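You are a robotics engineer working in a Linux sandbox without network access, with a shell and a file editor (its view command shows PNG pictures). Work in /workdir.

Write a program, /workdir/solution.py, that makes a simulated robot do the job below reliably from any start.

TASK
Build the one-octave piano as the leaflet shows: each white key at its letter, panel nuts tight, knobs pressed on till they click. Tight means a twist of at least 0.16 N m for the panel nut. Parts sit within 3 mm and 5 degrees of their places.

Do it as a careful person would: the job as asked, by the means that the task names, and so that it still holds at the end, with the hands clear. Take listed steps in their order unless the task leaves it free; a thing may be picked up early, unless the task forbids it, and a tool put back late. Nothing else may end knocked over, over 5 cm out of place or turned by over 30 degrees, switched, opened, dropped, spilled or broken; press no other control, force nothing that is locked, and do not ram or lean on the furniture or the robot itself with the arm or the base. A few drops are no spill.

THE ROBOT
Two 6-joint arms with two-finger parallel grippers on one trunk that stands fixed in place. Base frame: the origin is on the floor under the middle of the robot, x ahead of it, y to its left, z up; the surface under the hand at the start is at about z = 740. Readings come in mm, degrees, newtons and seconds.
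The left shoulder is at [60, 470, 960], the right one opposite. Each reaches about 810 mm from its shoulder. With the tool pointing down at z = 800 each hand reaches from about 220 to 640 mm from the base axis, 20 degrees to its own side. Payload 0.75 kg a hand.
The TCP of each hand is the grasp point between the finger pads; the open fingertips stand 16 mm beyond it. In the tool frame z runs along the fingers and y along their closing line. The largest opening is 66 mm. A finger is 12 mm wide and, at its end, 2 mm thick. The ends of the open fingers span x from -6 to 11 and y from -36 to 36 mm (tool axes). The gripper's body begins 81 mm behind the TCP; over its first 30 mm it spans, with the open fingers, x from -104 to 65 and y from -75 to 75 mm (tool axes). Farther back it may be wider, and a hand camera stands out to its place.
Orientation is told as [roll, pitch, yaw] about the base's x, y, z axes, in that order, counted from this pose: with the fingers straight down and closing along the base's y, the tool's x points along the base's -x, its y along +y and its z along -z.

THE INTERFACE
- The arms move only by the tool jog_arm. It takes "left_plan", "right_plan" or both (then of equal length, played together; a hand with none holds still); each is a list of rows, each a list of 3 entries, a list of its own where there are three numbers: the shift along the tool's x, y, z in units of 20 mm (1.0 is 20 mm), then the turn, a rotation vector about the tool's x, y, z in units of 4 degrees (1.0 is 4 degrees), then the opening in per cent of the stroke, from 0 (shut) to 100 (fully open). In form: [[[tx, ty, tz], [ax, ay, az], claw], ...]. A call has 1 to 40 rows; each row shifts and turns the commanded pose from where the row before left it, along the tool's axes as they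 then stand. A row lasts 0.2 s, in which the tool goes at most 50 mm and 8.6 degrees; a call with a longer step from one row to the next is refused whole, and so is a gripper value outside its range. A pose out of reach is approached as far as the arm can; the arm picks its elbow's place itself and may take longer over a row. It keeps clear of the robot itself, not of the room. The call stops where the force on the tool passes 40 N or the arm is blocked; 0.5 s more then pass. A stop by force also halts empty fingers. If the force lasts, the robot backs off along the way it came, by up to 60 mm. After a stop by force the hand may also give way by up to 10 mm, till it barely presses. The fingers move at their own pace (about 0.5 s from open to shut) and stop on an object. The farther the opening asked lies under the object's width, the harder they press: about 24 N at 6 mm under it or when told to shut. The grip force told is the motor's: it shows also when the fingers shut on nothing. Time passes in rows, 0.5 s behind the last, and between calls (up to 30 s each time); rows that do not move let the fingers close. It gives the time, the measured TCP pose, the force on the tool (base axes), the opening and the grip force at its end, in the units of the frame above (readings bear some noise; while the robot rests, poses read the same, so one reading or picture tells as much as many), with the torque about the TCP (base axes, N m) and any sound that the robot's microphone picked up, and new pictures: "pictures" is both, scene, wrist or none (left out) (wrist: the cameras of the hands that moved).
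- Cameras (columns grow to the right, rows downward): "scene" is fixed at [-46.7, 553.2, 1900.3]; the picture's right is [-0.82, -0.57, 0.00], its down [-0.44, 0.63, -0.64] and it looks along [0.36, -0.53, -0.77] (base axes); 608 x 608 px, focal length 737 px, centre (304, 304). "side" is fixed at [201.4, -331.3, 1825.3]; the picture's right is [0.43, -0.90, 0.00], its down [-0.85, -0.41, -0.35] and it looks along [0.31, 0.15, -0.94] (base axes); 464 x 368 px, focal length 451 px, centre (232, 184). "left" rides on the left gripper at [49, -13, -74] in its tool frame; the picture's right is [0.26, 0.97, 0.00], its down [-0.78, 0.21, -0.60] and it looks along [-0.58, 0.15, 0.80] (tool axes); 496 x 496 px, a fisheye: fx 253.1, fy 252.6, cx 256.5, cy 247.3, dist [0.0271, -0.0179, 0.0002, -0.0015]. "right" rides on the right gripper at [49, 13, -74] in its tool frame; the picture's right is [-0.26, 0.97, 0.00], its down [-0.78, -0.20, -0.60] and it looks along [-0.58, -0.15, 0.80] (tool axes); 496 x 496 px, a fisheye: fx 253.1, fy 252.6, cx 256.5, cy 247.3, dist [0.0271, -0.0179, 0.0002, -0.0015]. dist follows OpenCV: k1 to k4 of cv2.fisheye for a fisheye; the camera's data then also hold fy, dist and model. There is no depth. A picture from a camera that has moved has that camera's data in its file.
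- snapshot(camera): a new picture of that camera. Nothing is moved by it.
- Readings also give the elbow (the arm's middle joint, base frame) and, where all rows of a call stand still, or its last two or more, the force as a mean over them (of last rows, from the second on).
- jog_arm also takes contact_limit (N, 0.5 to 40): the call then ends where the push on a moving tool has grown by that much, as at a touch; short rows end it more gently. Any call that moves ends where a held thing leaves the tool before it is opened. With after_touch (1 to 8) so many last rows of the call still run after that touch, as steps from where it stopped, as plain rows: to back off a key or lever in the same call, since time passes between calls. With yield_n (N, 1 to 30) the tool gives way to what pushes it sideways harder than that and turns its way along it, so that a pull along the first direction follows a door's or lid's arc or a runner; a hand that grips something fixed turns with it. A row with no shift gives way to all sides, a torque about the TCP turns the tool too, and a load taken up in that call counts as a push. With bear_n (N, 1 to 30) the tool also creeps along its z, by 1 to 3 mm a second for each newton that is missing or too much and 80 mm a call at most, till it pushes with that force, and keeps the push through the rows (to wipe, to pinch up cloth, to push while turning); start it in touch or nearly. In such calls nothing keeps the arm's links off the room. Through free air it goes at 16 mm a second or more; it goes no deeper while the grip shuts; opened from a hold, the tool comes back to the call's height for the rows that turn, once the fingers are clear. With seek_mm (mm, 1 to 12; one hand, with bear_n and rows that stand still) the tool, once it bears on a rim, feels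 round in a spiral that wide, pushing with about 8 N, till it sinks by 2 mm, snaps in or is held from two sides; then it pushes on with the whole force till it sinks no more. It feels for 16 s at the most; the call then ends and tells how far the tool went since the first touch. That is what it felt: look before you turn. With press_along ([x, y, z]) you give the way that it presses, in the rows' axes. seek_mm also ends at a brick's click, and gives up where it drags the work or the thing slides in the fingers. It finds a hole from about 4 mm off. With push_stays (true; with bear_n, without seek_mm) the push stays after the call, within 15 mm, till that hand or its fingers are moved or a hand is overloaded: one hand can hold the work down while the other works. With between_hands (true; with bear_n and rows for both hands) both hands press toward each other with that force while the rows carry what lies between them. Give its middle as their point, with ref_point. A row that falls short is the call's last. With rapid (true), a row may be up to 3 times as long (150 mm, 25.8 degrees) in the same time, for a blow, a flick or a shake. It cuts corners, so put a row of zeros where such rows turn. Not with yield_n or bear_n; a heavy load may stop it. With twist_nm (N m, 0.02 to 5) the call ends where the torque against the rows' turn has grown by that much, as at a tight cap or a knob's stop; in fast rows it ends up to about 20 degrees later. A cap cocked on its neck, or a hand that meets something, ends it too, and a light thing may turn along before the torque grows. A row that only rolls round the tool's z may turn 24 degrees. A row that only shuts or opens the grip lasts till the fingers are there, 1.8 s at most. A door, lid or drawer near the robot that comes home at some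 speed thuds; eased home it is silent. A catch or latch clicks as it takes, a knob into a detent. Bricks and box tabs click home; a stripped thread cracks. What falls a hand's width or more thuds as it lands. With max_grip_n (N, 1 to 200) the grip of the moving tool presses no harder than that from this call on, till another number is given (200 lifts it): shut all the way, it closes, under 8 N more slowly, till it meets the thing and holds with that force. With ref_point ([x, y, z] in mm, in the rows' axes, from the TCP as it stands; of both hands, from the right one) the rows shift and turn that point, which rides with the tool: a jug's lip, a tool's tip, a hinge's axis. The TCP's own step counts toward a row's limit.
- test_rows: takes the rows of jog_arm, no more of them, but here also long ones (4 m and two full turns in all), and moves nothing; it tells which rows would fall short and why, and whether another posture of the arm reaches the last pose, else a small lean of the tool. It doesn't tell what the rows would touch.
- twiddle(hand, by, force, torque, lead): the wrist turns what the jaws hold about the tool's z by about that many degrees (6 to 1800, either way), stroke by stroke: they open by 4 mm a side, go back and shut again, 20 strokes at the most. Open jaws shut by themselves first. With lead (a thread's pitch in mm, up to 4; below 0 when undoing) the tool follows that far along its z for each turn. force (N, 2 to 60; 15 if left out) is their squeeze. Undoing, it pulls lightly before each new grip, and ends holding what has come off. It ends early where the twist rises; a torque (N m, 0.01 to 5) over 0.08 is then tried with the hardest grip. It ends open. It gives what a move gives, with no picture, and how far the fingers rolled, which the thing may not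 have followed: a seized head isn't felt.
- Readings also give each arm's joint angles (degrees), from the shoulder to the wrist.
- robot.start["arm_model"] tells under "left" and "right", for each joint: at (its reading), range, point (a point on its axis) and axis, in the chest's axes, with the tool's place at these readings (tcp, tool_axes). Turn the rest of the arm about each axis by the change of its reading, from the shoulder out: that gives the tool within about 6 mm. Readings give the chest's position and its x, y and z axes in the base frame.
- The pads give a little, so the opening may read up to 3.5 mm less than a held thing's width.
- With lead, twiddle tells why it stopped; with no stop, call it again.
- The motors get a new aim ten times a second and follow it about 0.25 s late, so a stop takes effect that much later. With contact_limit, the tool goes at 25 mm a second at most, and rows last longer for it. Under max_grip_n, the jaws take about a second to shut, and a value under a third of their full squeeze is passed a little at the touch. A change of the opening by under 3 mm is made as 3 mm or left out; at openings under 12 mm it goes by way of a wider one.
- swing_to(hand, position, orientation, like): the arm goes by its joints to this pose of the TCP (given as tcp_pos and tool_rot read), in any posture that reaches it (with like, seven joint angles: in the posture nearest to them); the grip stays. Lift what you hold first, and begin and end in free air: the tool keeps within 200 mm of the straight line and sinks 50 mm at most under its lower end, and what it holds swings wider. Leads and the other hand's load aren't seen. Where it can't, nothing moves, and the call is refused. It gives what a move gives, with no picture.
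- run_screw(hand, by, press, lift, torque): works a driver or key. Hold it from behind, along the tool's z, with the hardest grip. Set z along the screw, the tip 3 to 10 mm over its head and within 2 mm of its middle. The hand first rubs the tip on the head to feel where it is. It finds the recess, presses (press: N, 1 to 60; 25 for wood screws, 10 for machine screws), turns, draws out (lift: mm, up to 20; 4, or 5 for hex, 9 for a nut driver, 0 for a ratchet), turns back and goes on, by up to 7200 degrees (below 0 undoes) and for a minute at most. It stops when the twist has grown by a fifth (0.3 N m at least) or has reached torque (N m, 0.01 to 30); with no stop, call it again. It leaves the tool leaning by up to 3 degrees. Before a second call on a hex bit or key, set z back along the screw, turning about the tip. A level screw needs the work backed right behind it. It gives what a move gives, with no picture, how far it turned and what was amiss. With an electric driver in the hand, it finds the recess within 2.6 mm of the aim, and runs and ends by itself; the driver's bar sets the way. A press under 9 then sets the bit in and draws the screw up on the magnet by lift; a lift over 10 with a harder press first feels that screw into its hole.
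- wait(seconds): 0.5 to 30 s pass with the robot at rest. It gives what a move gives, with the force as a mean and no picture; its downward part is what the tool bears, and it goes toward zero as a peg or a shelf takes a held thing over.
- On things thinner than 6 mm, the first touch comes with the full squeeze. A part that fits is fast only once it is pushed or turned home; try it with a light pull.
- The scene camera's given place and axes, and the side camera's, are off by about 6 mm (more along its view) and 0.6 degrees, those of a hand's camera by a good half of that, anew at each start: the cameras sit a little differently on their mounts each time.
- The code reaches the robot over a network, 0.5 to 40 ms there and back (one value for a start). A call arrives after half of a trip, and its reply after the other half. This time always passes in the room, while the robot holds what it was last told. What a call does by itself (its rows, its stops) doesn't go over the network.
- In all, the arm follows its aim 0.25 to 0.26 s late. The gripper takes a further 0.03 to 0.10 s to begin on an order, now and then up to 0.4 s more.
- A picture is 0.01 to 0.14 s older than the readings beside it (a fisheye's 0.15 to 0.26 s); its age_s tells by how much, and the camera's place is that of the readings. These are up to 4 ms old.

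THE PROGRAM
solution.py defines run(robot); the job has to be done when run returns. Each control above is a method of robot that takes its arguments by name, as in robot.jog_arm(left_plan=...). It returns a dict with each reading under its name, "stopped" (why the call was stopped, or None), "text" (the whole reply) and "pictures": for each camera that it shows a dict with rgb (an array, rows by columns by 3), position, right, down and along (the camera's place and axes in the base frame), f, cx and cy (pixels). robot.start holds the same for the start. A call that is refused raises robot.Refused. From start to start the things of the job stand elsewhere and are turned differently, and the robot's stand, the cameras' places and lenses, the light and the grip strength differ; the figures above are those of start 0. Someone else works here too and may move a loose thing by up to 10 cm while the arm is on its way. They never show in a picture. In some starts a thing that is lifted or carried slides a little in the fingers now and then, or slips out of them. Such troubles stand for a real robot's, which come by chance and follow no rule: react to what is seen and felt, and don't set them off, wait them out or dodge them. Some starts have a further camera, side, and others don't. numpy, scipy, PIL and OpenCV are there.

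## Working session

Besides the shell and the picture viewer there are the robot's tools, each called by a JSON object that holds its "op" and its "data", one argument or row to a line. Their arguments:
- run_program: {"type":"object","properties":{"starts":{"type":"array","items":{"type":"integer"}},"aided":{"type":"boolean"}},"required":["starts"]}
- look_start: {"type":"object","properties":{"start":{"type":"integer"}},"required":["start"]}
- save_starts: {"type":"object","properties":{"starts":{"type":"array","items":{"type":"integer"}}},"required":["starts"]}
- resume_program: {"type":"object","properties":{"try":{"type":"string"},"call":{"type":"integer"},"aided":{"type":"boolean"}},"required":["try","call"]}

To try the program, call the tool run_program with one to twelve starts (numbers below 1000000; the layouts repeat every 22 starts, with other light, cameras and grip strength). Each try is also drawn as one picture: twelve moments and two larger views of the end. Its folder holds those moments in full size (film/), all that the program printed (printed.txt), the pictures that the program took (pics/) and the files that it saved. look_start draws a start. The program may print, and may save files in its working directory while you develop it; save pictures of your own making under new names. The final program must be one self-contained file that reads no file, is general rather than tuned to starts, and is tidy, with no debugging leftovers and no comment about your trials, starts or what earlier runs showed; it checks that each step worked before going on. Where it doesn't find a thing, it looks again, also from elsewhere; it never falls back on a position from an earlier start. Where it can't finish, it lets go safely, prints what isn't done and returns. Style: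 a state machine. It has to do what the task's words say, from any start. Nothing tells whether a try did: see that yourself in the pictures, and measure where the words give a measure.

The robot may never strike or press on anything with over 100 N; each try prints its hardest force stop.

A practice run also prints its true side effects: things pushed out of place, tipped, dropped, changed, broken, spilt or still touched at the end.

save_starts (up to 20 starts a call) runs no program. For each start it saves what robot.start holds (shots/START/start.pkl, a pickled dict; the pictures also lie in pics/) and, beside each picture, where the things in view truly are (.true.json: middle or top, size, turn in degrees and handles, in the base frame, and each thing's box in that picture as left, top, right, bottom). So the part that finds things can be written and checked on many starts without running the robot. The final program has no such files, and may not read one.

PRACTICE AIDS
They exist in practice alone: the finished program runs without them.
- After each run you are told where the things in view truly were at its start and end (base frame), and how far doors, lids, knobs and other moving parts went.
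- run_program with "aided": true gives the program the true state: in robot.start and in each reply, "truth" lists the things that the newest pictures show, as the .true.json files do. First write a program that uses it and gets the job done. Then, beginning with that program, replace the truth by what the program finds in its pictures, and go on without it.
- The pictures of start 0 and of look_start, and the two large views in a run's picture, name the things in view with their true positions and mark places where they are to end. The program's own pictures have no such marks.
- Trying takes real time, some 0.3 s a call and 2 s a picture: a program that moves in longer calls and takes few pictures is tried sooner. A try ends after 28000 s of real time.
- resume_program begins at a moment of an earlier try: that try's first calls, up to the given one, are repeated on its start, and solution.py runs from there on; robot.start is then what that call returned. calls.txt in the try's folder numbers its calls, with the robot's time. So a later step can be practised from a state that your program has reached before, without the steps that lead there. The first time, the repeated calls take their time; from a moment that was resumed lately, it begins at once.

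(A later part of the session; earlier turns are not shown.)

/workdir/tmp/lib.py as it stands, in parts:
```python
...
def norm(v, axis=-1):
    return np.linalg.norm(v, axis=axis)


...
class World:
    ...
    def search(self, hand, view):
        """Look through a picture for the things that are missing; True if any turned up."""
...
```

```bash
cd /workdir; cat lib/10_shapes.py lib/15_kit.py lib/30_arm_model.py; cat src/dev.py src/drop2.py tools/build.sh
```

```text
# ---------------------------------------------------------------- shapes

PAINT = dict(table=(120, 124, 124), ivory=(205, 202, 188), ink=(45, 45, 48), black=(34, 34, 36), lead=(85, 90, 102),
             wood=(150, 102, 58), navy=(52, 62, 88), felt=(110, 38, 38), pot=(30, 85, 55), steel=(150, 155, 165),
             shaft=(95, 95, 105), white=(195, 195, 190), pcb=(45, 120, 68), rubber=(140, 140, 140), hole=(22, 24, 28),
             socket=(60, 58, 48), brass=(150, 118, 35), red=(170, 45, 42), yellow=(190, 155, 35), green=(40, 135, 72))
PAINT |= {'dark ' + name: np.multiply(rgb, 0.3) for name, rgb in PAINT.items()}
SHADE, NORMALS = (0.3, 0.58, 1.0), np.kron(np.eye(3), [[-1], [1]])
SHADOW_TRUST, MIRRORED = 0.25, np.array([125, 123, 115])


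class Shape:
    """A solid of boxes and upright posts, with painted strokes on its top faces."""

    def __init__(self, boxes=(), posts=(), strokes=(), pitch=2.5, shade=SHADE):
        self.recipe = boxes, posts, strokes
        self.boxes = np.array([b[:6] for b in boxes], np.float32).reshape(-1, 3, 2)
        self.posts = np.array([p[:5] for p in posts], np.float32).reshape(-1, 5)
        self.strokes = [(np.array(s[0], np.float32), s[1], s[2]) for s in strokes]
        self.paints, self.shade = np.array([PAINT[s[-1]] for s in (*boxes, *posts, *strokes)], float), shade
        self.glossy = np.flatnonzero([b[-1] == 'black' for b in boxes])
        corners = [self.boxes[:, :, 0], self.boxes[:, :, 1]]
        for sign, z in ((-1, 3), (1, 4)):
            corners.append(np.c_[self.posts[:, :2] + sign * self.posts[:, 2:3], self.posts[:, z]])
        self.lo, self.hi = np.vstack(corners).min(0), np.vstack(corners).max(0)
        self.middle, self.radius = (self.lo + self.hi) / 2, float(norm(self.hi - self.lo)) / 2
        self.round, self.edges = not boxes, self.sample_edges(pitch)

    def sample_edges(self, pitch):
        """Rows of point, tangent, the normals of the two faces, and for the sides of a post its radius."""
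        out, axes = [], np.eye(3)

        def add(P, t, n1, n2, radius=0):
            out.append(np.hstack([P] + [np.broadcast_to(v, (len(P), len(np.atleast_1d(v).T))) for v in (t, n1, n2, radius)]))

        def spread(length):
            n = max(1, int(round(length / pitch)))
            return ((np.arange(n) + 0.5) / n)[:, None]

        for box in self.boxes:
            flat = box[2, 1] - box[2, 0] < 0.2
            for a, b, c in ((0, 1, 2), (1, 0, 2), (2, 0, 1)):
                for sb, sc in ((0, 0), (0, 1), (1, 0), (1, 1)):
                    if not (flat and (a == 2 or sc == (box[2, 0] < 0))):
                        start = axes[a] * box[a, 0] + axes[b] * box[b, sb] + axes[c] * box[c, sc]
                        span = box[a, 1] - box[a, 0]
                        add(start + spread(span) * span * axes[a], axes[a], axes[b] * (2 * sb - 1), axes[c] * (2 * sc - 1))
        for x, y, r, z0, z1 in self.posts:
            a = 2 * np.pi * spread(max(8 * pitch, 4 * np.pi * r))
            out_dir, round_dir = np.c_[np.cos(a), np.sin(a), 0 * a], np.c_[-np.sin(a), np.cos(a), 0 * a]
            for z, way in ((z1, 1), (z0, -1)):
                if z1 - z0 > 0.2 or way * z0 > 0:
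                    add([x, y, z] + r * out_dir, round_dir, out_dir, way * axes[2])
            if z1 - z0 > 0.2:
                for side in (-r, r):
                    add([x, y, z0] + spread(2 * (z1 - z0)) * (z1 - z0) * axes[2], axes[2], 0 * axes[2], 0 * axes[2], side)
        for lines, _, z in self.strokes:
            for x0, y0, x1, y1 in lines:
                d = np.array([x1 - x0, y1 - y0, 0])
                add([x0, y0, z] + spread(1.5 * np.linalg.norm(d)) * d, d / np.linalg.norm(d), axes[2], axes[2])
        return np.vstack(out)

    def colours(self, eye, up):
        """The colour of every face from this eye point; glossy ones mirror the room at a grazing view."""
        rise, toward = np.tile(NORMALS @ up, (len(self.paints), 1)), (eye - self.middle)[:2]
        rise[len(self.boxes):, 0] = 0.6 * toward @ up[:2] / (norm(toward) + 1e-6)
        faces, boxes = self.paints[:, None] * np.interp(rise, (-1, 0, 1), self.shade)[..., None], self.boxes[self.glossy]
        facing = np.abs(eye[:, None] - boxes).reshape(-1, 6) / norm(eye - boxes.mean(2))[:, None]
        faces[self.glossy] += MIRRORED * (1 - facing.clip(0, 1)[..., None]) ** 5
        return faces.reshape(-1, 3)

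    def outline(self, eye, up):
        """Edge points, tangents and trust of the edges that may show from this eye point; lower ones lie in shadow."""
        E = self.edges
        P, view = E[:, :3].copy(), eye - E[:, :3]
        rim = E[:, 12] != 0
        level = np.maximum(np.hypot(view[rim, 0], view[rim, 1]), 1e-6)[:, None]
        lean = np.clip(np.abs(E[rim, 12:13]) / level, 0, 1)
        toward = view[rim, :2] / level
        P[rim, :2] += E[rim, 12:13] * np.sqrt(1 - lean ** 2) * toward[:, ::-1] * (-1, 1) + np.abs(E[rim, 12:13]) * lean * toward
        keep = np.flatnonzero(rim | ((view * E[:, 6:9]).sum(1) > 0) | ((view * E[:, 9:12]).sum(1) > 0))
        return P[keep], E[keep, 3:6], np.where((E[keep, 6:9] + E[keep, 9:12]) @ up < -0.6, SHADOW_TRUST, 1)

    def cast(self, eye, rays):
        """Distance to the first hit of each ray and the face that it hits (6 numbers a solid, top last)."""
        n, eye = len(rays), eye.astype(np.float32)
        far, face = np.full(n, np.inf, np.float32), np.zeros(n, int)
        D = np.where(np.abs(rays) < 1e-7, 1e-7, rays).astype(np.float32).T.copy()
        step = 1 / D

        def slab(lo, hi, step):
            a, b = (lo - eye)[:, None] * step, (hi - eye)[:, None] * step
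            near = np.minimum(a, b)
            enter = near.max(0)
            return near, enter, (enter < np.maximum(a, b).min(0)) & (enter > 0)

        a, b = (self.lo - eye)[:, None] * step, (self.hi - eye)[:, None] * step
        sel = np.flatnonzero(np.maximum(np.minimum(a, b).max(0), 0) < np.maximum(a, b).min(0))
        if not len(sel):
            return far, face
        D, step = D[:, sel], step[:, sel]
        t, f = far[sel], face[sel]
        for i, box in enumerate(self.boxes):
            near, enter, hit = slab(box[:, 0], box[:, 1], step)
            k = np.flatnonzero(hit & (enter < t))
            axis = near[:, k].argmax(0)
            t[k], f[k] = enter[k], 6 * i + 2 * axis + (D[axis, k] < 0)
        level = D[0] ** 2 + D[1] ** 2
        for i, (x, y, r, z0, z1) in enumerate(self.posts, len(self.boxes)):
            ex, ey = x - eye[0], y - eye[1]
            room = r * r * level - (ex * D[1] - ey * D[0]) ** 2
            k = np.flatnonzero(room > 0)
            mid, half = (ex * D[0, k] + ey * D[1, k]) / level[k], np.sqrt(room[k]) / level[k]
            a, b = (z0 - eye[2]) * step[2, k], (z1 - eye[2]) * step[2, k]
            cap = np.minimum(a, b)
            enter = np.maximum(mid - half, cap)
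            hit = (enter < np.minimum(mid + half, np.maximum(a, b))) & (enter > 0) & (enter < t[k])
            t[k[hit]], f[k[hit]] = enter[hit], 6 * i + ((4 + (D[2, k] < 0)) * (cap >= mid - half))[hit]
        if self.strokes:
            X = eye[:, None] + D * np.minimum(t, 1e4)
            for i, (lines, width, z) in enumerate(self.strokes, len(self.boxes) + len(self.posts)):
                lo, hi = lines.reshape(-1, 2).min(0) - width, lines.reshape(-1, 2).max(0) + width
                k = np.flatnonzero((np.abs(X[2] - z) < 0.05) & (X[0] > lo[0]) & (X[0] < hi[0]) & (X[1] > lo[1]) & (X[1] < hi[1]))
                f[k[stroke_distance(X[:2, k].T, lines) < width / 2]] = 6 * i + 5
        far[sel], face[sel] = t, f
        return far, face

    def distance(self, X):
        """How far each point lies from the solid; below 0 inside."""
        X = X[:, None]
        box = np.maximum(self.boxes[:, :, 0] - X, X - self.boxes[:, :, 1])
        x, y, r, z0, z1 = self.posts.T
        post = np.stack([np.hypot(X[..., 0] - x, X[..., 1] - y) - r, np.maximum(z0 - X[..., 2], X[..., 2] - z1)], -1)
        return np.hstack([norm(np.maximum(d, 0)) + np.minimum(d.max(2), 0) for d in (box, post)]).min(1)


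def stroke_distance(X, lines):
    d, rel = lines[:, 2:] - lines[:, :2], X[:, None] - lines[:, :2]
    u = np.clip((rel * d).sum(2) / (d * d).sum(1), 0, 1)
    return np.linalg.norm(rel - u[..., None] * d, axis=2).min(1, initial=1e9)


def skin(shape):
    """Points on the edges of a shape."""
    return shape.edges[::3, :3]


def spread_out(poses, points):
    return points @ np.swapaxes(poses[:, :3, :3], 1, 2) + poses[:, None, :3, 3]


def raised(T, height):
    return shift(z=height) @ T


def clearance(X, solids, up_to):
    """For each set of points, how far it stays from these shapes at their poses."""
    least = np.full(X.shape[:2], up_to)
    for shape, T in solids:
        local = (X - T[:3, 3]) @ T[:3, :3]
        near = ((local > shape.lo - up_to) & (local < shape.hi + up_to)).all(2)
        if near.any():
            least[near] = np.minimum(least[near], shape.distance(local[near]))
    return least.min(1, initial=up_to)


# ---------------------------------------------------------------- the kit
# Every part has its origin in the middle of its underside, x toward the high notes and y toward the rear.

def arc(x, y, a, b, start, stop, n):
    return [(x + a * math.cos(t), y + b * math.sin(t)) for t in np.radians(np.linspace(start, stop, n + 1))]


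def segments(paths, x=0.0, y=0.0, scale=1.0):
    return [(x + scale * a[0], y + scale * a[1], x + scale * b[0], y + scale * b[1])
            for path in paths for a, b in zip(path, path[1:])]


GLYPHS = dict(C=[arc(0.2, 0, 5.1, 5.7, 35, 325, 10)],
              D=[[(-4.6, 5.7), (-4.6, -5.7), *arc(-0.5, 0, 5.6, 5.7, -90, 90, 6), (-4.6, 5.7)]],
              E=[[(5.2, 5.7), (-4.4, 5.7), (-4.4, -5.7), (5.2, -5.7)], [(-4.4, 0), (3.9, 0)]],
              F=[[(5, 5.7), (-3.4, 5.7), (-3.4, -5.7)], [(-3.4, -0.7), (4.8, -0.7)]],
              G=[[*arc(0.1, 0, 5.3, 5.7, 38, 315, 10), (5, -3.6), (5, -0.6), (0.8, -0.6)]],
              A=[[(-5.1, -5.8), (-0.7, 5.7), (0.7, 5.7), (5.1, -5.8)], [(-3.5, -2.3), (3.5, -2.3)]],
              B=[[(-4.7, 5.7), (-4.7, -5.7), *arc(1.7, -2.7, 3.3, 3, -90, 90, 4), (-4.7, 0.3)],
                 [*arc(1.4, 3, 3, 2.7, -90, 90, 4), (-4.7, 5.7)]])
LETTERS = 'CDEFGABC'
LETTER_X = 23.6 * (np.arange(8) - 3.5)
PIN_X = np.r_[-94.4 + 14.16 * (np.arange(5) + 0.5), -23.6 + 94.4 / 7 * (np.arange(7) + 0.5), 77.88]
WHITE_PINS, BLACK_PINS = (0, 2, 4, 5, 7, 9, 11, 12), (1, 3, 6, 8, 10)
SHAFT_X = dict(red=-50.1, yellow=0.0, green=50.1)
FLOOR_Z, RAIL_Z, DECK_Z, POST_Z = 12.0, 21.5, 47.0, 66.0
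KEY_HEIGHT, PANEL_HEIGHT = 12.5, 8.0
SHAFT_Y, STUD_X, STUD_Y, KEY_Z = 68.0, 107.0, 52.0, 20.35
KEY_PINS = ((45.3, 34.0), (-5.7, 28.5))


def case_shape():
    boxes = [(-118, 118, -82, 82, 3, FLOOR_Z, 'navy'), (-97, 97, -82, -77.8, FLOOR_Z, 18.1, 'navy'),
             (-97, 97, 76, 82, FLOOR_Z, DECK_Z, 'navy'), (-97, 97, 37.8, 52.9, FLOOR_Z, RAIL_Z, 'felt')]
    posts = []
    for side, x in ((-1, (-118, -97)), (1, (97, 118))):
        boxes += [(*x, -82, 21.8, FLOOR_Z, 27.9, 'wood'), (*x, 21.8, 82, FLOOR_Z, DECK_Z, 'wood')]
        posts += [(side * STUD_X, STUD_Y, 2.5, DECK_Z, POST_Z, 'steel'), (side * 70, -44.3, 2.4, FLOOR_Z, 18.2, 'white')]
    for x in SHAFT_X.values():
        boxes.append((x - 6.4, x + 6.4, SHAFT_Y - 6.4, SHAFT_Y + 6.4, FLOOR_Z, 41, 'pot'))
        posts.append((x, SHAFT_Y, 2.95, 41, POST_Z, 'shaft'))
    letters = [(segments(GLYPHS[c], x, -62.2, 0.975), 2.8, FLOOR_Z, 'white') for c, x in zip(LETTERS, LETTER_X)]
    return Shape(boxes, posts, letters)


def white_shape(i):
    x, h = PIN_X[WHITE_PINS[i]] - LETTER_X[i], KEY_HEIGHT
    half = 6.5 if i < 3 else 6.3
    body = [(-11.3, 11.3, -64, -24.9, 0, h, 'ivory'), (x - half, x + half, -24.9, 64.4, 0, h, 'ivory')]
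    if i == 7:
        body = [(-11.3, 11.3, -64, 64.4, 0, h, 'ivory')]
    sockets = [(x - 2.5, x + 2.5, y - 2.5, y + 2.5, z, z + 0.02, 'socket') for y, z in ((56.8, h), (56.8, -0.02), (5.8, -0.02))]
    return Shape([*body, *sockets, (x - 5.3, x + 5.3, 38.2, 51.2, h, 25.3, 'lead')], [], [(segments(GLYPHS[LETTERS[i]], 0, -51, 0.93), 1.7, h, 'ink')])


def black_shape():
    return Shape([(-5.85, 5.85, -44, 44, 0, KEY_HEIGHT, 'black'), (-5.35, 5.35, -43, 5.7, KEY_HEIGHT, 22.2, 'black'),
                  (-5.3, 5.3, 18.2, 31.2, KEY_HEIGHT, 25.3, 'lead')])


def board_shape():
    return Shape([(-94, 94, -19.5, 19.5, 0, 1.5, 'pcb'), (-92.5, 92.5, 2.7, 15.1, 1.5, 9.5, 'rubber')],
                 [(x, -11.4, 2.85, 1.5, 1.52, 'table') for x in (-70, 70)])


def panel_shape():
    h = PANEL_HEIGHT
    holes = [(x, -1, 3.5, h, h + 0.02, 'hole') for x in (-STUD_X, STUD_X)]
    holes += [(x, 15, 3.75, h, h + 0.02, 'hole') for x in SHAFT_X.values()]
    rings = [(segments([arc(x, 15, 11.25, 11.25, 0, 360, 20)]), 2.5, h, paint) for paint, x in SHAFT_X.items()]
    return Shape([(-118, 118, -29, 29, 0, h, 'navy')], holes, rings)


def nut_shape():
    holes = [(0, 0, 3.3, z, z + 0.02, 'socket') for z in (-0.02, 13.35)]
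    return Shape([], [(0, 0, 11.4, 2.9, 13.35, 'brass'), (0, 0, 6, 0, 2.9, 'brass'), *holes], pitch=2)


def knob_shape(paint):
    return Shape([], [(0, 0, 9.35, 0, 14.6, paint), (0, 0, 8.1, 14.6, 16.6, paint), (0, 0, 2.7, -0.02, 0, 'dark ' + paint)], pitch=2, shade=[0.85] * 3)


class Part:
    """A piece of the kit, its seat in the case, and its sockets: each with how high above the seat it meets its pin."""

    def __init__(self, name, kind, shape, seat=None, sockets=()):
        self.name, self.kind, self.shape, self.seat = name, kind, shape, seat
        self.sockets, self.meets = np.reshape(sockets, (-1, 3)) * (1, 1, 0), np.reshape(sockets, (-1, 3))[:, 2]


def key(name, kind, shape, x, y, pin_x):
    return Part(name, kind, shape, shift(x, y, KEY_Z), [(pin_x - x, pin_y - y, top - KEY_Z) for pin_y, top in KEY_PINS])


def cap(name, kind, shape, x, y):
    return Part(name, kind, shape, shift(x, y, DECK_Z + PANEL_HEIGHT), [(0, 0, POST_Z - DECK_Z - PANEL_HEIGHT)])


WHITE_NAMES = ('key C', 'key D', 'key E', 'key F', 'key G', 'key A', 'key B', 'wide key C')
CASE = Part('case', 'case', case_shape())
BOARD = Part('contact board', 'board', board_shape(), shift(0, -32.9, 10.8), [(x, -11.4, 7.4) for x in (-70, 70)])
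WHITES = [key(name, 'white', white_shape(i), LETTER_X[i], -11.5, PIN_X[WHITE_PINS[i]]) for i, name in enumerate(WHITE_NAMES)]
BLACKS = [key(f'black key {n}', 'black', black_shape(), PIN_X[i], 8.5, PIN_X[i]) for n, i in enumerate(BLACK_PINS, 1)]
PANEL = Part('top panel', 'panel', panel_shape(), shift(0, 53, DECK_Z), [(x, -1, POST_Z - DECK_Z) for x in (-STUD_X, STUD_X)])
NUTS = [cap(f'{name} nut', 'nut', nut_shape(), x, STUD_Y) for name, x in (('left', -STUD_X), ('right', STUD_X))]
KNOBS = [cap(f'{paint} knob', paint, knob_shape(paint), x, SHAFT_Y + 0.2) for paint, x in SHAFT_X.items()]
LEAFLET = [BOARD, *WHITES, *BLACKS, PANEL, *NUTS, *KNOBS]
BATTEN_HEIGHT = 14.0
BATTENS = Shape([(x - 6, x + 6, -25, 25, -BATTEN_HEIGHT, 0, 'wood') for x in (-75, 75)] + [(-69, 69, -8, 8, -BATTEN_HEIGHT, -9, 'wood')])
PINS = Shape([], [(x, y, 1.7, FLOOR_Z, top, 'steel') for x in PIN_X for y, top in KEY_PINS])
WALL = Shape([(-500, 500, -200, 0, 0, 500, 'white')], pitch=500)
LEAFLET_STAND = Shape([(0.45 * z, 250, -270, 270, z, z + 40, 'white') for z in range(40, 280, 40)], pitch=500)


@functools.cache
def assembled(parts):
    """The case with these parts in their seats, as one shape."""
    boxes, posts, strokes = (list(solids) for solids in CASE.shape.recipe)
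    for part in parts:
        x, y, z = part.seat[:3, 3]
        boxes += [(*np.add(b[:6], (x, x, y, y, z, z)), b[6]) for b in part.shape.recipe[0]]
        posts += [(*np.add(p[:5], (x, y, 0, z, z)), p[5]) for p in part.shape.recipe[1]]
        strokes += [(np.add(s[0], (x, y, x, y)), s[1], s[2] + z, s[3]) for s in part.shape.recipe[2]]
    return Shape(boxes, posts, strokes)


def tail_x(part):
    """How far the tail of a white key lies beside its middle."""
    return part.shape.boxes[-1, 0].mean() if part.kind == 'white' else 0.0


# ---------------------------------------------------------------- the arm's geometry

SHOULDER = dict(left=np.array([60.0, 470.0, 960.0]), right=np.array([60.0, -470.0, 960.0]))
UPPER_ARM, FOREARM, HAND = (59.55, 0.0, 300.0), 300.0, 199.8
UPPER_LENGTH, UPPER_ANGLE = math.hypot(*UPPER_ARM), math.degrees(math.atan2(UPPER_ARM[0], UPPER_ARM[2]))
JOINT_LOW, JOINT_HIGH = np.array([-100, -60, 24, -100, 9, -170]), np.array([100, 69.3, 165, 100, 122, 170])


def forward(side, q):
    """The tool's pose at the six joint angles."""
    elbow = shift(*SHOULDER[side]) @ turn(2, q[0]) @ turn(1, q[1]) @ shift(*UPPER_ARM)
    return elbow @ turn(1, q[2]) @ shift(z=FOREARM) @ turn(2, q[3]) @ turn(1, q[4]) @ turn(2, q[5]) @ shift(z=HAND)


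def jacobian(side, q):
    """The twists of the tool, in its own axes, for one degree of each joint."""
    back = inv(forward(side, q))
    return np.stack([untwist(back @ forward(side, q + 0.01 * e)) / 0.01 for e in np.eye(6)], 1)


def inverse(side, T):
    """The joint angles that bring the tool to each pose T, or as near as the stretched arm comes."""
    x, y, z = np.moveaxis(T[..., :3, 3] - HAND * T[..., :3, 2] - SHOULDER[side], -1, 0)
    span = np.clip(np.sqrt(x * x + y * y + z * z), 50, UPPER_LENGTH + FOREARM - 1e-6)
    bend = np.arccos((span ** 2 - UPPER_LENGTH ** 2 - FOREARM ** 2) / (2 * UPPER_LENGTH * FOREARM))
    rise = np.arccos((span ** 2 + UPPER_LENGTH ** 2 - FOREARM ** 2) / (2 * span * UPPER_LENGTH))
    waist, shoulder = np.arctan2(y, x), np.arctan2(np.hypot(x, y), z) - rise
    c, s, cp, sp = (f(angle)[..., None] for angle in (waist, shoulder + bend) for f in (np.cos, np.sin))
    out, across = c * T[..., 0, :3] + s * T[..., 1, :3], c * T[..., 1, :3] - s * T[..., 0, :3]
    down, along = cp * out - sp * T[..., 2, :3], sp * out + cp * T[..., 2, :3]
    wrist = np.arctan2(across[..., 2], down[..., 2]), np.arccos(np.clip(along[..., 2], -1, 1)), np.arctan2(along[..., 1], -along[..., 0])
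    return np.degrees(np.stack([waist, shoulder, bend, *wrist], -1)) + (0, -UPPER_ANGLE, UPPER_ANGLE, 0, 0, 0)




# ================================================================ development hooks
import pickle as _pickle, time as _time, os as _os, io as _io, traceback as _tb
np.set_printoptions(suppress=True, linewidth=200, precision=2)
def _table(robot):
    T = {k: v for k, v in globals().items() if isinstance(v, (type, Shape, Part)) and not k.startswith('_')}
    for p in [CASE, *LEAFLET]: T['part ' + p.name] = p; T['shape ' + p.name] = p.shape
    T['robot'] = robot
    return T
def _dump(obj, path, robot=None):
    ids = {id(v): k for k, v in _table(robot).items() if v is not None}
    class P(_pickle.Pickler):
        def persistent_id(self, o): return ids.get(id(o))
    with open(path, 'wb') as f: P(f).dump(obj)
def _load(path, robot=None):
    T = _table(robot)
    class U(_pickle.Unpickler):
        def persistent_load(self, k): return T[k]
    return U(open(path, 'rb')).load()
class _Robot:
    def __init__(s, r): s.r, s.n, s.start, s.clock = r, 0, r.start, 0; s.Refused = r.Refused; s.truth = None; s.looks = 0
    def __getattr__(s, k):
        f = getattr(s.r, k)
        def g(**a):
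            rep = f(**a); s.n += 1; s.clock = rep.get('clock', s.clock)
            if rep.get('truth'): s.truth = rep['truth']
            if rep.get('stopped') or k not in ('jog_arm', 'swing_to', 'snapshot') or set(a) - {'left_plan', 'right_plan', 'pictures', 'hand', 'position', 'orientation', 'like', 'camera'} or 'heard' in rep['text']:
                _say('CALL', k, {x: y for x, y in a.items() if 'plan' not in x}, ' | '.join(l for l in rep['text'].split('\n') if not l.startswith(('left_', 'chest', 'right_elbow', 'right_joint', 'clock', 'truth', 'right_t', 'right_contact')))[:900])
            return rep
        return g
_R = None; _LOG = None; _MOVES = []
def _say(*a):
    print('[%d %.0fs]' % (_R.n, _R.clock), *a, file=_LOG, flush=True)
def _draw(view, scene):
    im = (255 * (np.clip(view.rgb[:, :, ::-1], 0, 255) / 255) ** .7).astype(np.uint8).copy()
    if scene:
        pr = Probes(view, scene, range(len(scene)), 1, 4)
        if len(pr.uv):
            sh, w = pr.nearest(np.zeros(len(pr.uv)), 3.0); q = w / (pr.strength + 1e-9) * (1 + (sh / 1.8) ** 2) ** 2
            for uv, s, w, st in zip(pr.uv, sh, q, pr.strength):
                if st > 0.05:
                    cv2.circle(im, tuple(int(v) for v in np.round(uv * 8)), 4, (0, 255, 0) if w > .3 and abs(s) < .6 else (0, 255, 255) if w > .3 and abs(s) < 1.3 else (0, 0, 255) if w > .3 else (255, 0, 255), -1, cv2.LINE_AA, 3)
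    return im
_look0, _view0, _send0, _follow0 = World.look, View.__init__, Arm.send, Arm.follow
def _view(self, data): _view0(self, data); self.data = data
def _look(self, hand, view, focus=None):
    _R.looks = getattr(_R, 'looks', 0) + 1; name = 'look/%04d_%03d' % (_R.n, _R.looks)
    _dump((self, hand, view.data, np.packbits(view.free), focus), name + '.pkl'); t0 = _time.process_time()
    was = {t: (t.found, t.part.name) for t in self.things}; p0 = hand.pose
    r = _look0(self, hand, view, focus)
    news = ['%s%s' % ('+' if t.found else '-', t.part.name) for t in self.things if t.found != was[t][0]] + ['%s=>%s' % (was[t][1], t.part.name) for t in self.things if t.found and was[t][0] and t.part.name != was[t][1]]
    _say('look', name[5:], hand.side[0], '%.1fs' % (_time.process_time() - t0), 'jump %.1f' % norm(hand.pose[:3, 3] - p0[:3, 3]), 'case %.2f/%d' % (self.case.agreement, self.case.edges),
         '%s %.2f/%d' % (focus.part.name, focus.agreement, focus.edges) if focus else '', *news,
         'poor: ' + ','.join('%s %.2f/%d' % (t.part.name, t.agreement, t.edges) for t in self.things if t.found and t.edges > t.least_edges and t.agreement < .35))
    if focus is not None and focus.parent is hand:
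        _say('   in hand', untwist(shift(*-TIP) @ focus.local @ _J.leg.grip.held @ shift(*TIP)), 'to seat', untwist(inv(self.case.pose @ focus.part.seat) @ focus.pose))
    return r
def _send(self, aims, *a, **o):
    q0 = self.hand.q; r = _send0(self, aims, *a, **o)
    if len(aims): _MOVES.append((_R.n, _R.clock, self.side, q0, inverse(self.side, np.array(aims)), self.hand.q, getattr(self, 'target', None), self.sag.copy(), self.friction.copy(), _J.state.name, self.reply[self.side + '_contact_force'], self.gap))
    self.target = None
    return r
def _follow(self, poses, *a, **k):
    self.target = self.hand.readings_for(poses[-1]); return _follow0(self, poses, *a, **k)
def _trace(self, *a):
    if not isinstance(a[0], str):
        h = a[0]; R = self.world.case.pose[:3, :3]
        _say('   h %.1f' % h, (self.arm.miss(self.over_seat(h), apply(self.thing.local, self.thing.part.sockets)) @ R).ravel(), np.array(self.arm.reply['right_contact_force']), self.arm.gap)
    else: _say('  ', *a)
def run(robot):
    global _R, _LOG, _J
    World.look, View.__init__, Arm.send, Arm.follow, Job.trace = _look, _view, _send, _follow, _trace
    _R = _Robot(robot); _LOG = open('log.txt', 'w'); _os.makedirs('look', exist_ok=True); _os.makedirs('state', exist_ok=True)
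    if RESUME:
        _J, _R.n, _R.looks = _load(RESUME, _R)
    else: _J = Job(_R)
    if 'PREPARE' in globals(): PREPARE(_J)
    job = _J; t0 = _time.time()
    try:
        while job.state:
            _dump((job, _R.n, getattr(_R, 'looks', 0)), 'state/%04d_%s.pkl' % (_R.n, job.state.name), _R)
            if STOP(job): break
            extra = ''
            if job.state is State.PICK:
                g = job.leg.grip; extra = '%s tip %s lean %.0f head %.0f span %.0f open %.0f %s' % (job.leg.side, apply(g.tool, TIP), math.degrees(math.asin(g.held[2, 0])) * -1, yaw_of(g.held), g.span, job.leg.opening, '' if job.leg.spot is None else job.leg.spot[:2, 3])
            if job.state is State.PULL: extra = 'tip %s from %s %.0f to %s %.0f' % (apply(job.tug[0].tool, TIP), job.world.case.pose[:2, 3], yaw_of(job.world.case.pose), job.tug[2][-1][:2, 3], yaw_of(job.tug[2][-1]))
            if job.state is not State.CHOOSE: _say(job.state.name, job.todo[0].name if job.todo else '', extra)
            job.step()
    except Exception:
        _say(_tb.format_exc()); print(_tb.format_exc()[-600:])
    _say('end; real %.0f s, cpu %.0f s' % (_time.time() - t0, _time.process_time()))
    _pickle.dump(_MOVES, open('moves.pkl', 'wb'))
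_travel0 = Job.travel
def PREPARE(job):
    global _rng, _plan
    _rng = r = np.random.default_rng(int(abs(job.arms['left'].aim[0, 3]) * 1000) + 1)
    _plan = {WHITES[r.integers(8)], BLACKS[r.integers(5)], NUTS[r.integers(2)], KNOBS[r.integers(3)]}
    if r.random() < 0.25: _plan.add(BOARD)
    if r.random() < 0.25: _plan.add(PANEL)
    if RESUME: _plan = set()
    _say('PLAN', [p.name for p in _plan])
def _travel(job, goal, picture=False):
    thing, arm, r = job.held, job.arm, _rng
    if thing and thing.part in _plan and not thing.tumbled and (job.state is State.FIT or r.random() < 0.5):
        part = thing.part; _plan.remove(part); way = (goal - arm.pose)[:3, 3] * (1, 1, 0); d = min(r.uniform(0, 140), norm(way))
        for tries in range(40):
            angle = r.choice((-1, 1)) * r.uniform(10, 50) * (0.3 if part in (BOARD, PANEL) else 1); S = shift(*(d * way / norm(way))); h = r.uniform(30, 50) + tries
            T = S @ raised(arm.pose, h) @ turn(1, angle) if part.shape.round else S @ raised(thing.pose, h) @ turn(1, angle) @ inv(thing.local)
            X = spread_out(T[None], np.vstack([hand_points(66.0), apply(thing.local, skin(part.shape))]))
            if np.isfinite(job.planner.strain(arm.side, T[None]))[0] and job.planner.clearance(X, [thing])[0] > 8 and X[..., 2].min() > TABLE_Z + 20: break
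            d *= 0.97
        else:
            T = raised(arm.pose, 50); angle = 0
        _travel0(job, T)
        _say('DROP', part.name, arm.side, 'angle %.0f' % angle, thing.pose[:3, 3])
        arm.set_opening(66.0); arm.set_opening(0)
        raise Trouble('practice drop')
    return _travel0(job, goal, picture)
Job.travel = _travel
#!/bin/bash
# build.sh [STOP expr] [resume state file]
cd /workdir
{ cat lib/*.py; cat src/dev.py; echo "STOP = lambda job: ${1:-False}"; echo "RESUME = '${2:+/workdir/$2}'"; [ -n "$3" ] && cat $3; } > solution.py
python -c "import ast;ast.parse(open('solution.py').read())"
```

```bash
cd /workdir; cat tools/lg.py tools/mv.py tools/st.py tools/dj.py; ls runs | tail -30; python tools/lg.py 036_start14 755 830 | cut -c1-260
```

```text
"""lg.py run from to : compact log"""
import sys,re
run,a,b=sys.argv[1],int(sys.argv[2]),int(sys.argv[3]); pat=sys.argv[4] if len(sys.argv)>4 else None
for l in open(f'/workdir/runs/{run}/log.txt'):
    m=re.match(r'\[(\d+) (\d+)s\] (.*)',l)
    if not m: print(l.rstrip()); continue
    if a<=int(m[1])<=b:
        t=m[3]
        if pat and not re.search(pat,t): continue
        if t.startswith('CALL'):
            if 'stopped' not in t and 'heard' not in t: continue
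            t='CALL '+' | '.join(x for x in t.split(' | ') if 'stopped' in x or 'heard' in x)[:110]
        t=re.sub(r'-?\d+\.\d+',lambda x:('%.1f'%float(x[0])) if not re.search(r'(case|twists)',t) else x[0],t); t=re.sub(r'\s+',' ',t).replace('[ ','[').replace(' ]',']').replace('. ',' ').replace('poor: ','' if t.rstrip().endswith('poor:') else 'poor:')
        print(m[1],t[:230])
exec(open('/workdir/tools/dj.py').read())
run,a,b=sys.argv[1],int(sys.argv[2]),int(sys.argv[3])
for n,clock,side,q0,aims,q,target,sag,fr,state,F,gap in pickle.load(open(f'/workdir/runs/{run}/moves.pkl','rb')):
    if a<=n<=b: print(n,state,len(aims),'q',q.round(1),'aim-q',(aims[-1]-q).round(2),'short',None if target is None else (target-q).round(2),'sag',sag[:3].round(2),fr[:3].round(2),F)
"""st.py RUNPREFIX : one line a start: tries per fit, troubles"""
import sys,re,glob
for d in sorted(glob.glob(f'/workdir/runs/{sys.argv[1]}_start*'),key=lambda d:int(d.split('start')[-1])):
    out=[]; cur=None; last=''; tr=[]
    for l in open(d+'/log.txt'):
        m=re.match(r'\[(\d+) (\d+)s\] (.*)',l)
        if not m:
            tr.append(l.strip()[:100]); continue
        t=m[3].strip(); last=m[1]+'/'+m[2]+'s'
        if re.match(r'[A-Z_]{3,} ',t) and not t.startswith(('CALL','TROUBLE')):
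            s=t.split()[0]; name=re.sub(r'wide key C','W',t[len(s)+1:]); name=re.sub(r'black key ','b',name); name=re.sub(r'key |contact |top | knob','',name).replace(' nut','N').split(' ')[0]
            if s=='FIT': cur=[name,0]; out.append(cur)
            elif s in('PULL','SET_DOWN','FIND','RECOVER','TRACK','CLEAR'): out.append([dict(PULL='pull',SET_DOWN='>',FIND='FIND'+m[1],RECOVER='',TRACK='TRACK'+m[1],CLEAR='CLEAR')[s],1])
        if re.match(r'h [\d.]+ ',t) and cur is not None:
            h=float(t.split()[1]); 
            if len(cur)==2: cur.append(h)
            if h==cur[2]: cur[1]+=1
        if t.startswith('TROUBLE'): out.append(['{%s %s}'%(m[1],re.sub(r'the |right |arm was stopped |; the commanded.*|stopped in row \d+ \(\w+ hand\): ','',t[8:])[:44]),1])
        if t.startswith('look') and re.search(r' -[a-z]',t): out.append(['[%s %s]'%(m[1],' '.join(re.findall(r' ([-+][a-z][^-+]*?)(?= [-+]| poor| key \w=>)',t))),1])
        if t.startswith('twists'): out.append(['tw%.2f'%sorted(map(float,re.search(r'\[(.*?)\]',t)[1].split()))[-2],1])
        if 'heard' in t: out.append([re.search(r'heard: (\w+)',t)[1],1])
        if t.startswith('end'): last+=' '+t[4:]
    print(d.split('_')[-1],last,'::',' '.join(o[0]+('*%d'%o[1] if o[1]>1 else '') for o in out if o[0]),*tr[-3:])
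exec(open('/workdir/tools/dl.py').read())
exec(open('/workdir/src/dev.py').read().split('class _Robot')[0])
def job(path): return _load(glob.glob('/workdir/runs/'+path+'*')[0],None)[0]
def lastjob(run): return _load(sorted(glob.glob(f'/workdir/runs/{run}/state/*'),key=os.path.getmtime)[-1],None)[0]
def look(run,name):
    w,hand,data,free,focus=_load(glob.glob(f'/workdir/runs/{run}/look/*{name}*')[0],None); v=View(data); v.free=np.unpackbits(free)[:v.free.size].reshape(v.free.shape); return w,hand,v,focus
033_start5
033_start6
033_start7
033_start8
033_start9
034_start46
034_start47
034_start48
034_start49
034_start50
034_start51
034_start52
034_start53
034_start54
034_start55
034_start56
034_start57
035_start44
036_start14
036_start15
036_start16
036_start17
036_start18
036_start19
036_start20
036_start21
036_start22
036_start23
036_start24
036_start25
758  down [-0.7 0.8 -0.5]
760 FIT left nut 
761 look 0761_167 r 0.2s jump 0.2 case 0.67/648 left nut 0.77/46 poor:black key 1 0.17/60
761  in hand [0.9 0.0 -0.5 0.0 -0.6 -0.] to seat [0.4 0.4 28.1 3.4 1.7 -134.9]
762  h 23.0 [3.3 -2.4 -6.6] [10 8 -2.] 20.9
763  h 18.0 [-0.8 -0.1 -0.1] [-7.1 -6 1.2] 20.9
763 look 0763_168 r 0.2s jump 0.2 case 0.66/602 left nut 0.80/45 poor:black key 1 0.16/57
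763  in hand [0.9 0.0 -0.6 0.0 -0.7 -0.0] to seat [-1.1 -0.1 18.1 0.8 1.2 -134.9]
764  h 13.0 [-0.4 -0.8 0.4] [-7 -6.2 0.2] 20.9
765  h 9.0 [-0.7 -0.5 3.0] [-9.6 -8.9 5.] 20.9
766  h 7.5 [0.2 -1.2 -0.5] [1.6 0.4 7.2] 20.9
767  h 6.0 [0.1 -1.1 1.] [-8.9 -8.4 5.8] 20.9
767 look 0767_169 r 0.2s jump 0.1 case 0.66/567 left nut 0.79/44 poor:black key 1 0.25/60
767  in hand [0.9 0.0 -0.7 -0.0 -0.8 -0.0] to seat [0.3 -1.4 7.1 -0.2 -0.2 -135.1]
767  sockets [0.3 -1.4 7.1]
767 SCREW left nut 
771 SCREW left nut 
772 look 0772_170 r 0.2s jump 0.4 case 0.56/500 left nut 0.64/71 
772  nut [0.0 -0.1 6.7] miss [-0.2 0.3 0.2]
777 SCREW left nut 
778 look 0778_171 r 0.2s jump 0.1 case 0.57/493 left nut 0.65/67 
778  nut [0.1 -0.1 6.0] miss [0.9 -1.3 -2.0]
781  centred [3.5 -1 -2.]
786 SCREW left nut 
787 look 0787_172 r 0.7s jump 0.0 case 0.03/471 left nut 0.00/47 poor:case 0.03/471,black key 4 0.02/27,black key 3 0.00/18,black key 5 0.06/16,top panel 0.01/182,left nut 0.00/47
787  nut [0 0 5.3] miss [21.4 15 -3.4]
790  centred [1.2 -0.3 -1.6]
791  TROUBLE the fingers shut to 0.0 mm
791 RECOVER left nut 
793 look 0793_173 r 0.8s jump 0.0 case 0.00/0 -case -contact board -key C -key F -key G -key B -key D -key E -key A -wide key C -black key 4 -black key 2 -black key 1 -black key 3 -black key 5 -top panel -left nut 
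793 CHECK left nut 
795 look 0795_174 r 0.7s jump 0.4 case 0.63/936 left nut 0.60/57 +case +contact board +key C +key F +key G +key B +key D +key E +key A +wide key C +black key 4 +black key 2 +black key 1 +black key 3 +black key 5 +top panel +left nut p
795  seated [0.0 0.1 5.1 -0.0 0.0 -0.] 0.6/57
798 look 0798_175 r 0.3s jump 0.4 case 0.62/846 left nut 0.46/53 
802  down [-2.0 4.7 7.6]
806  down [0.3 4.0 -0.1]
810  down [-0.5 2.7 -1.7]
811  TROUBLE the fingers did not get down round the left nut
811 RECOVER left nut 
813 look 0813_176 r 0.3s jump 0.5 case 0.62/777 
813 CHECK left nut 
815 look 0815_177 r 0.3s jump 0.2 case 0.61/694 left nut 0.54/56 
815  seated [-0.1 0.2 4.6 -0.1 -0.1 0.] 0.5/56
818 look 0818_178 r 0.3s jump 0.4 case 0.63/862 left nut 0.47/54 
822  down [-0.6 0.7 -6.0]
826  down [1.4 -1.2 -19.5]
830  down [-1.5 1.8 -1.7]
```

```bash
cd /workdir; python tools/mv.py 036_start14 770 795 | cut -c1-260
```

```text
770 SCREW 1 q [ 40.5  56.6  44.7  -2.4  78.5 129.7] aim-q [-0.01 -1.39 -0.33  0.06 -0.21 -0.03] short None sag [ 0.01 -1.26 -0.61] [0.14 0.89 0.38] [-7.8, -6.5, -5.9]
774 SCREW 1 q [  40.5   56.7   44.1   -2.3   78.8 -129.9] aim-q [-0.05 -0.32  0.13  0.11 -0.07  0.05] short None sag [ 0.01 -1.26 -0.61] [0.14 0.89 0.38] [-6.0, -4.0, 5.1]
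776 SCREW 1 q [ 40.5  57.   43.9  -2.1  78.8 129.6] aim-q [-0.03 -1.3  -0.5   0.12 -0.05 -0.07] short None sag [ 0.01 -1.26 -0.61] [0.14 0.89 0.38] [-6.8, -5.7, 0.0]
779 SCREW 2 q [  41.    54.3   47.7   -3.3   75.6 -129.3] aim-q [ 0.07 -3.11  1.28 -0.2  -1.05  0.13] short [-0.07 -0.96  1.51 -0.14 -1.03  0.05] sag [ 0.01 -1.26 -0.61] [0.14 0.89 0.38] [8.7, 7.0, -1.8]
780 SCREW 2 q [  40.8   54.8   47.9   -3.1   75.3 -129.5] aim-q [-0.26 -0.9   0.12  0.42 -0.09 -0.23] short [-0.11 -0.38 -0.01  0.31  0.21 -0.12] sag [-0.03 -1.52 -0.36] [0.13 1.   0.49] [-2.9, -2.6, 1.6]
781 SCREW 2 q [  40.2   55.7   45.9   -2.1   76.4 -130. ] aim-q [ 0.05 -0.77 -0.16  0.13  0.02 -0.07] short [ 0.23 -0.16  0.7  -0.06  0.01  0.07] sag [-0.04 -1.58 -0.36] [0.13 0.97 0.49] [-6.7, -5.4, 0.8]
783 SCREW 1 q [  40.    55.8   45.8   -2.    76.4 -130.5] aim-q [-0.02 -0.47  0.1  -0.11 -0.05  0.27] short None sag [-0.04 -1.58 -0.36] [0.13 0.97 0.49] [-2.5, -1.5, 4.5]
785 SCREW 1 q [ 41.1  56.1  45.7  -1.6  75.8 129.1] aim-q [-0.04 -1.48 -0.58 -0.07  0.2   0.29] short None sag [-0.04 -1.58 -0.36] [0.13 0.97 0.49] [8.0, 7.8, 1.2]
788 SCREW 2 q [  40.9   53.6   48.5   -3.4   75.1 -129.6] aim-q [ 0.05 -2.67  0.58 -0.2  -0.6   0.19] short [-0.04 -0.11  0.45 -0.1  -0.34  0.33] sag [-0.04 -1.58 -0.36] [0.13 0.97 0.49] [10.4, 7.5, -1.0]
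789 SCREW 2 q [  40.7   54.7   47.1   -2.7   75.6 -129.6] aim-q [-0.24 -0.83 -0.04  0.06 -0.18 -0.01] short [-0.06 -0.19  0.71 -0.08 -0.05 -0.06] sag [-0.06 -1.63 -0.17] [0.13 0.99 0.57] [-7.3, -6.0, -0.4]
790 SCREW 2 q [  40.4   55.5   46.6   -2.3   76.2 -129.7] aim-q [-0.19 -0.51 -0.7   0.26  0.1  -0.31] short [ 0.02  0.22 -0.11  0.16  0.24 -0.34] sag [-0.08 -1.69 -0.1 ] [0.14 0.97 0.49] [-6.9, -6.7, 0.0]
793 RECOVER 5 q [  40.4   53.9   44.5   -2.3   79.3 -129.5] aim-q [-0.08 -2.47 -0.58 -0.07  0.15  0.01] short [-0.    0.19  0.01 -0.05  0.29 -0.07] sag [-0.08 -1.69 -0.1 ] [0.14 0.97 0.49] [3.0, 1.8, -3.4]
794 CHECK 3 q [  40.4   53.2   42.3   -2.4   81.5 -129.6] aim-q [-0.05 -2.59  0.13  0.03 -0.23  0.11] short [ 0.02  0.07  0.72  0.05 -0.08  0.02] sag [-0.08 -1.69 -0.1 ] [0.14 0.97 0.49] [8.9, 7.6, -0.8]
795 CHECK 3 q [  40.4   52.    45.5   -2.3   80.  -129.6] aim-q [ 0.13 -2.16 -0.55  0.05  0.3   0.28] short [ 0.1   0.5  -0.94  0.02  0.72  0.12] sag [-0.08 -1.69 -0.1 ] [0.14 0.97 0.49] [9.5, 6.8, -0.8]
```

```bash
cd /workdir; ls runs/036_start14 | head; grep -n "" runs/036_start14/calls.txt | sed -n 780,792p | cut -c1-400; grep -n "^\[78[2-8] " runs/036_start14/log.txt | cut -c1-900
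```

```text
calls.txt
film
film.png
log.txt
look
moves.pkl
pics
printed.txt
solution.py
state
780:780 1652.0 s jog_arm
781:781 1653.1 s jog_arm
782:782 1655.0 s jog_arm
783:783 1656.4 s jog_arm
784:784 1666.3 s jog_arm
785:785 1667.6 s jog_arm
786:786 1669.6 s jog_arm
787:787 1672.7 s jog_arm
788:788 1674.5 s jog_arm
789:789 1675.6 s jog_arm
790:790 1676.8 s jog_arm
791:791 1678.7 s jog_arm
792:792 1680.6 s jog_arm
653:[784 1666s] CALL jog_arm {'pictures': 'none', 'twist_nm': 0.14} right_ft_torque: [0.12, -0.29, 0.04] | right_finger_gap: 17.9 | right_grip_force: 22.1 | right joints allow a turn about the tool's z of: [40.0, -300.0]
654:[786 1670s] SCREW left nut 
655:[787 1673s] look 0787_172 r 0.7s jump 0.0 case 0.03/471 left nut 0.00/47 poor: case 0.03/471,black key 4 0.02/27,black key 3 0.00/18,black key 5 0.06/16,top panel 0.01/182,left nut 0.00/47
656:[787 1673s]    nut [0.   0.   5.27] miss [21.42 15.   -3.36]
```

```bash
cd /workdir; cat > tmp/scr.py <<'E'
import re,glob,numpy as np,sys
np.set_printoptions(suppress=True,linewidth=200,precision=2)
M=[];C=[];G=[];A=[]
for d in sorted(sum((glob.glob(f'/workdir/runs/{r}_start*') for r in sys.argv[1:]),[])):
    prev=''
    for l in open(d+'/log.txt'):
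        m=re.search(r' nut \[(.*?)\] miss \[(.*?)\]',l)
        if m:
            M.append([*map(float,m[1].split()),*map(float,m[2].split())])
            a=re.search(r'case ([\d.]+)/.*? nut ([\d.]+)/',prev); A.append([float(a[1]),float(a[2])])
        m=re.search(r'centred \[(.*?)\]',l)
        if m: C.append([*map(float,m[1].split())])
        if 'twist_nm' in l: G.append(float(re.search(r'right_finger_gap: ([\d.]+)',l)[1]))
        prev=l
M,C,G,A=map(np.array,(M,C,G,A))
p=[1,5,25,50,75,95,99,100]
print(len(M),len(C),len(G))
print('miss',np.percentile(np.linalg.norm(M[:,3:],axis=1),p),'xy',np.percentile(np.linalg.norm(M[:,3:5],axis=1),p),M[:,3:].mean(0),M[:,3:].std(0))
print('centred',np.percentile(np.linalg.norm(C,axis=1),p),'xy',np.percentile(np.linalg.norm(C[:,:2],axis=1),p),C.mean(0),C.std(0))
print('gap',np.percentile(G,p),np.sort(G)[:8]); print('agree',np.percentile(A,p,axis=0).T, np.sort(A,0)[:6].T)
E
python tmp/scr.py 033 034 036
```

```text
321 223 359
miss [ 0.42  0.56  1.12  1.68  2.31  4.24  6.12 26.36] xy [ 0.16  0.3   0.67  1.17  1.71  2.67  3.39 26.15] [ 0.08 -0.21 -0.54] [1.5  1.39 1.54]
centred [0.25 0.38 0.62 0.93 1.34 2.45 3.53 4.15] xy [0.09 0.18 0.42 0.69 1.07 1.81 2.46 3.64] [ 0.42 -0.11 -0.22] [0.61 0.59 0.85]
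gap [20.5 20.6 20.7 21.  21.1 21.3 21.4 21.4] [17.9 20.5 20.5 20.5 20.5 20.6 20.6 20.6]
agree [[0.4  0.47 0.56 0.61 0.66 0.69 0.73 0.75]
 [0.4  0.52 0.58 0.62 0.65 0.7  0.73 0.77]] [[0.03 0.38 0.38 0.4  0.4  0.41]
 [0.   0.29 0.36 0.39 0.46 0.48]]
```

```bash
cd /workdir; cat tools/ed.py; python tools/lg.py 036_start21 0 400 'DROP|TRACK|located|TROUBLE|FINISH|RECOVER|PLAN' | cut -c1-200 | head -40; python tools/lg.py 036_start25 0 400 'DROP|TRACK|located|TROUBLE|FINISH|RECOVER|PLAN' | cut -c1-200 | head -40; sed -n '/^def stray_places/,/^# ----/p;/^def ways_to_lie/,/^$/p' lib/20_vision.py
```

```text
W='/workdir/lib/40_world.py'; A='/workdir/lib/50_arm.py'; P='/workdir/lib/60_plan.py'; J='/workdir/lib/70_job.py'; V='/workdir/lib/20_vision.py'; K='/workdir/lib/15_kit.py'; H='/workdir/lib/00_head.py'; S='/workdir/lib/10_shapes.py'; D='/workdir/src/dev.py'
def sub(f,a,b,n=1):
    s=open(f).read(); assert s.count(a)>=1,(f,a); assert n==0 or s.count(a)==n,(f,a,s.count(a)); open(f,'w').write(s.replace(a,b))
def between(f,a,b,new):
    s=open(f).read(); assert s.count(a)==1,(a,s.count(a)); i=s.index(a); j=s.index(b,i+1) if b else len(s); open(f,'w').write(s[:i]+new+s[j:])
0 PLAN ['contact board', 'yellow knob', 'key G', 'left nut', 'black key 2']
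47 DROP contact board right angle 5 [517.8 -129.8 778.3]
49  TROUBLE practice drop
49 RECOVER contact board 
51 TRACK contact board 
54  located 0 None
57  located 0 None
62  located 0 None
65  located 0 None
74  located 0 None
77  located 0 None
81  located 0 None
85  located 0 None
90  located 0 None
94  located 0 None
100  located 0 None
103  located 0 None
107  located 0 None
110  located 0 None
110 FINISH contact board 
0 PLAN ['contact board', 'yellow knob', 'key E', 'black key 3', 'left nut']
62 DROP contact board right angle 13 [522.2 -145.6 791.1]
64  TROUBLE practice drop
64 RECOVER contact board 
66 TRACK contact board 
71  located 0 None
74  located 0 None
77  located 1.1 (array([519.8, -144.5, 762.4]), 3.7, -102.7)
82  located 0 None
85  located 0 None
88  located 0 None
99  located 1.1 (array([519.6, -118.8, 768.5]), 0.7, -107.7)
102  located 0 None
106  located 0 None
110  located 0 None
115  located 0 None
118  located 0 None
123  located 0 None
127  located 0 None
132  located 0 None
135  located 0 None
135 FINISH contact board 
def ways_to_lie(shape):
    """The frame of a shape's core, the attitudes from which to fit it when it has fallen, and how far off they may be."""
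    if shape.round:
        core, turns, sigma = shape.middle, [(0, 0), (0, 180), *itertools.product(range(0, 360, 45), (45, 90))], (2.5, 2.5, 2.5, 12, 12, 0.1)
    elif shape.hi[1] > shape.hi[0]:
        core, turns, sigma = (0, -8, 8), itertools.product((0, 180), range(0, 360, 45)), (4, 9, 4, 4, 14, 3)
    else:
        core, turns, sigma = shape.middle, ((0, 0), (180, 0)), (5, 6, 4, 8, 3, 3)
    return shift(*core), [turn(2, yaw) @ turn(1, roll) for yaw, roll in turns], np.array(sigma)

def stray_places(shots, solids, shape, count):
    """Frames, with y along its length, where the pictures show the core of a shape that is not among the solids."""
    strays, rng, half = [Stray(shot, solids, shape.paints[0]) for shot in shots], np.random.default_rng(0), (shape.hi - shape.lo) / 2
    half = np.full(3, 4.5) if shape.round else np.r_[[3.5, half[1] - 2] if half[1] > half[0] else half[:2] - 3, min(half[2], 3.5)]
    core = rng.uniform(-half, half, (70, 3))
    steps = np.r_[[1 + shape.radius / 25] * 2, 1.5, np.multiply((2 * (half[0] > 5), 2, 3), not shape.round)]

    def best(V, n):
        poses = np.tile(np.eye(4), (len(V), 1, 1))
        poses[:, :3, :3], poses[:, :3, 3] = Rotation.from_euler('yxz', V[:, 3:], degrees=True).as_matrix(), V[:, :3]
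        X = spread_out(poses, core)
        merit = sum(stray.votes(X) for stray in strays).mean(1) - np.maximum(TABLE_Z + 1 - X[..., 2].min(1), 0) - norm(V[:, 3:5]) / 100
        k = np.argsort(-merit)[:n]
        return V[k], poses[k[0]], merit[k[0]]

    seeds, places = np.vstack([stray.seeds(rng) for stray in strays]), []
    seeds = seeds[np.argsort(-sum(stray.votes(seeds[:, None] + 0.7 * core[:8].clip(-4, 4)) for stray in strays).mean(1))]
    while len(seeds) and len(places) < count:
        near = seeds[norm(seeds - seeds[0]) < shape.radius][:60]
        V = np.c_[np.repeat(near, 12, 0), rng.uniform(-180, 180, (12 * len(near), 1)) * (0, 0, 1)]
        for size in np.geomspace(3, 0.5, 7):
            V = best(V, 50)[0]
            V = np.vstack([V, np.repeat(V, 14, 0) + size * steps * rng.normal(size=(14 * len(V), 6))])
        _, pose, merit = best(V, 1)
        places.append((merit, pose))
        seeds = seeds[1:][norm(seeds[1:, :2] - pose[:2, 3]) > shape.radius + 5]
    return places
```

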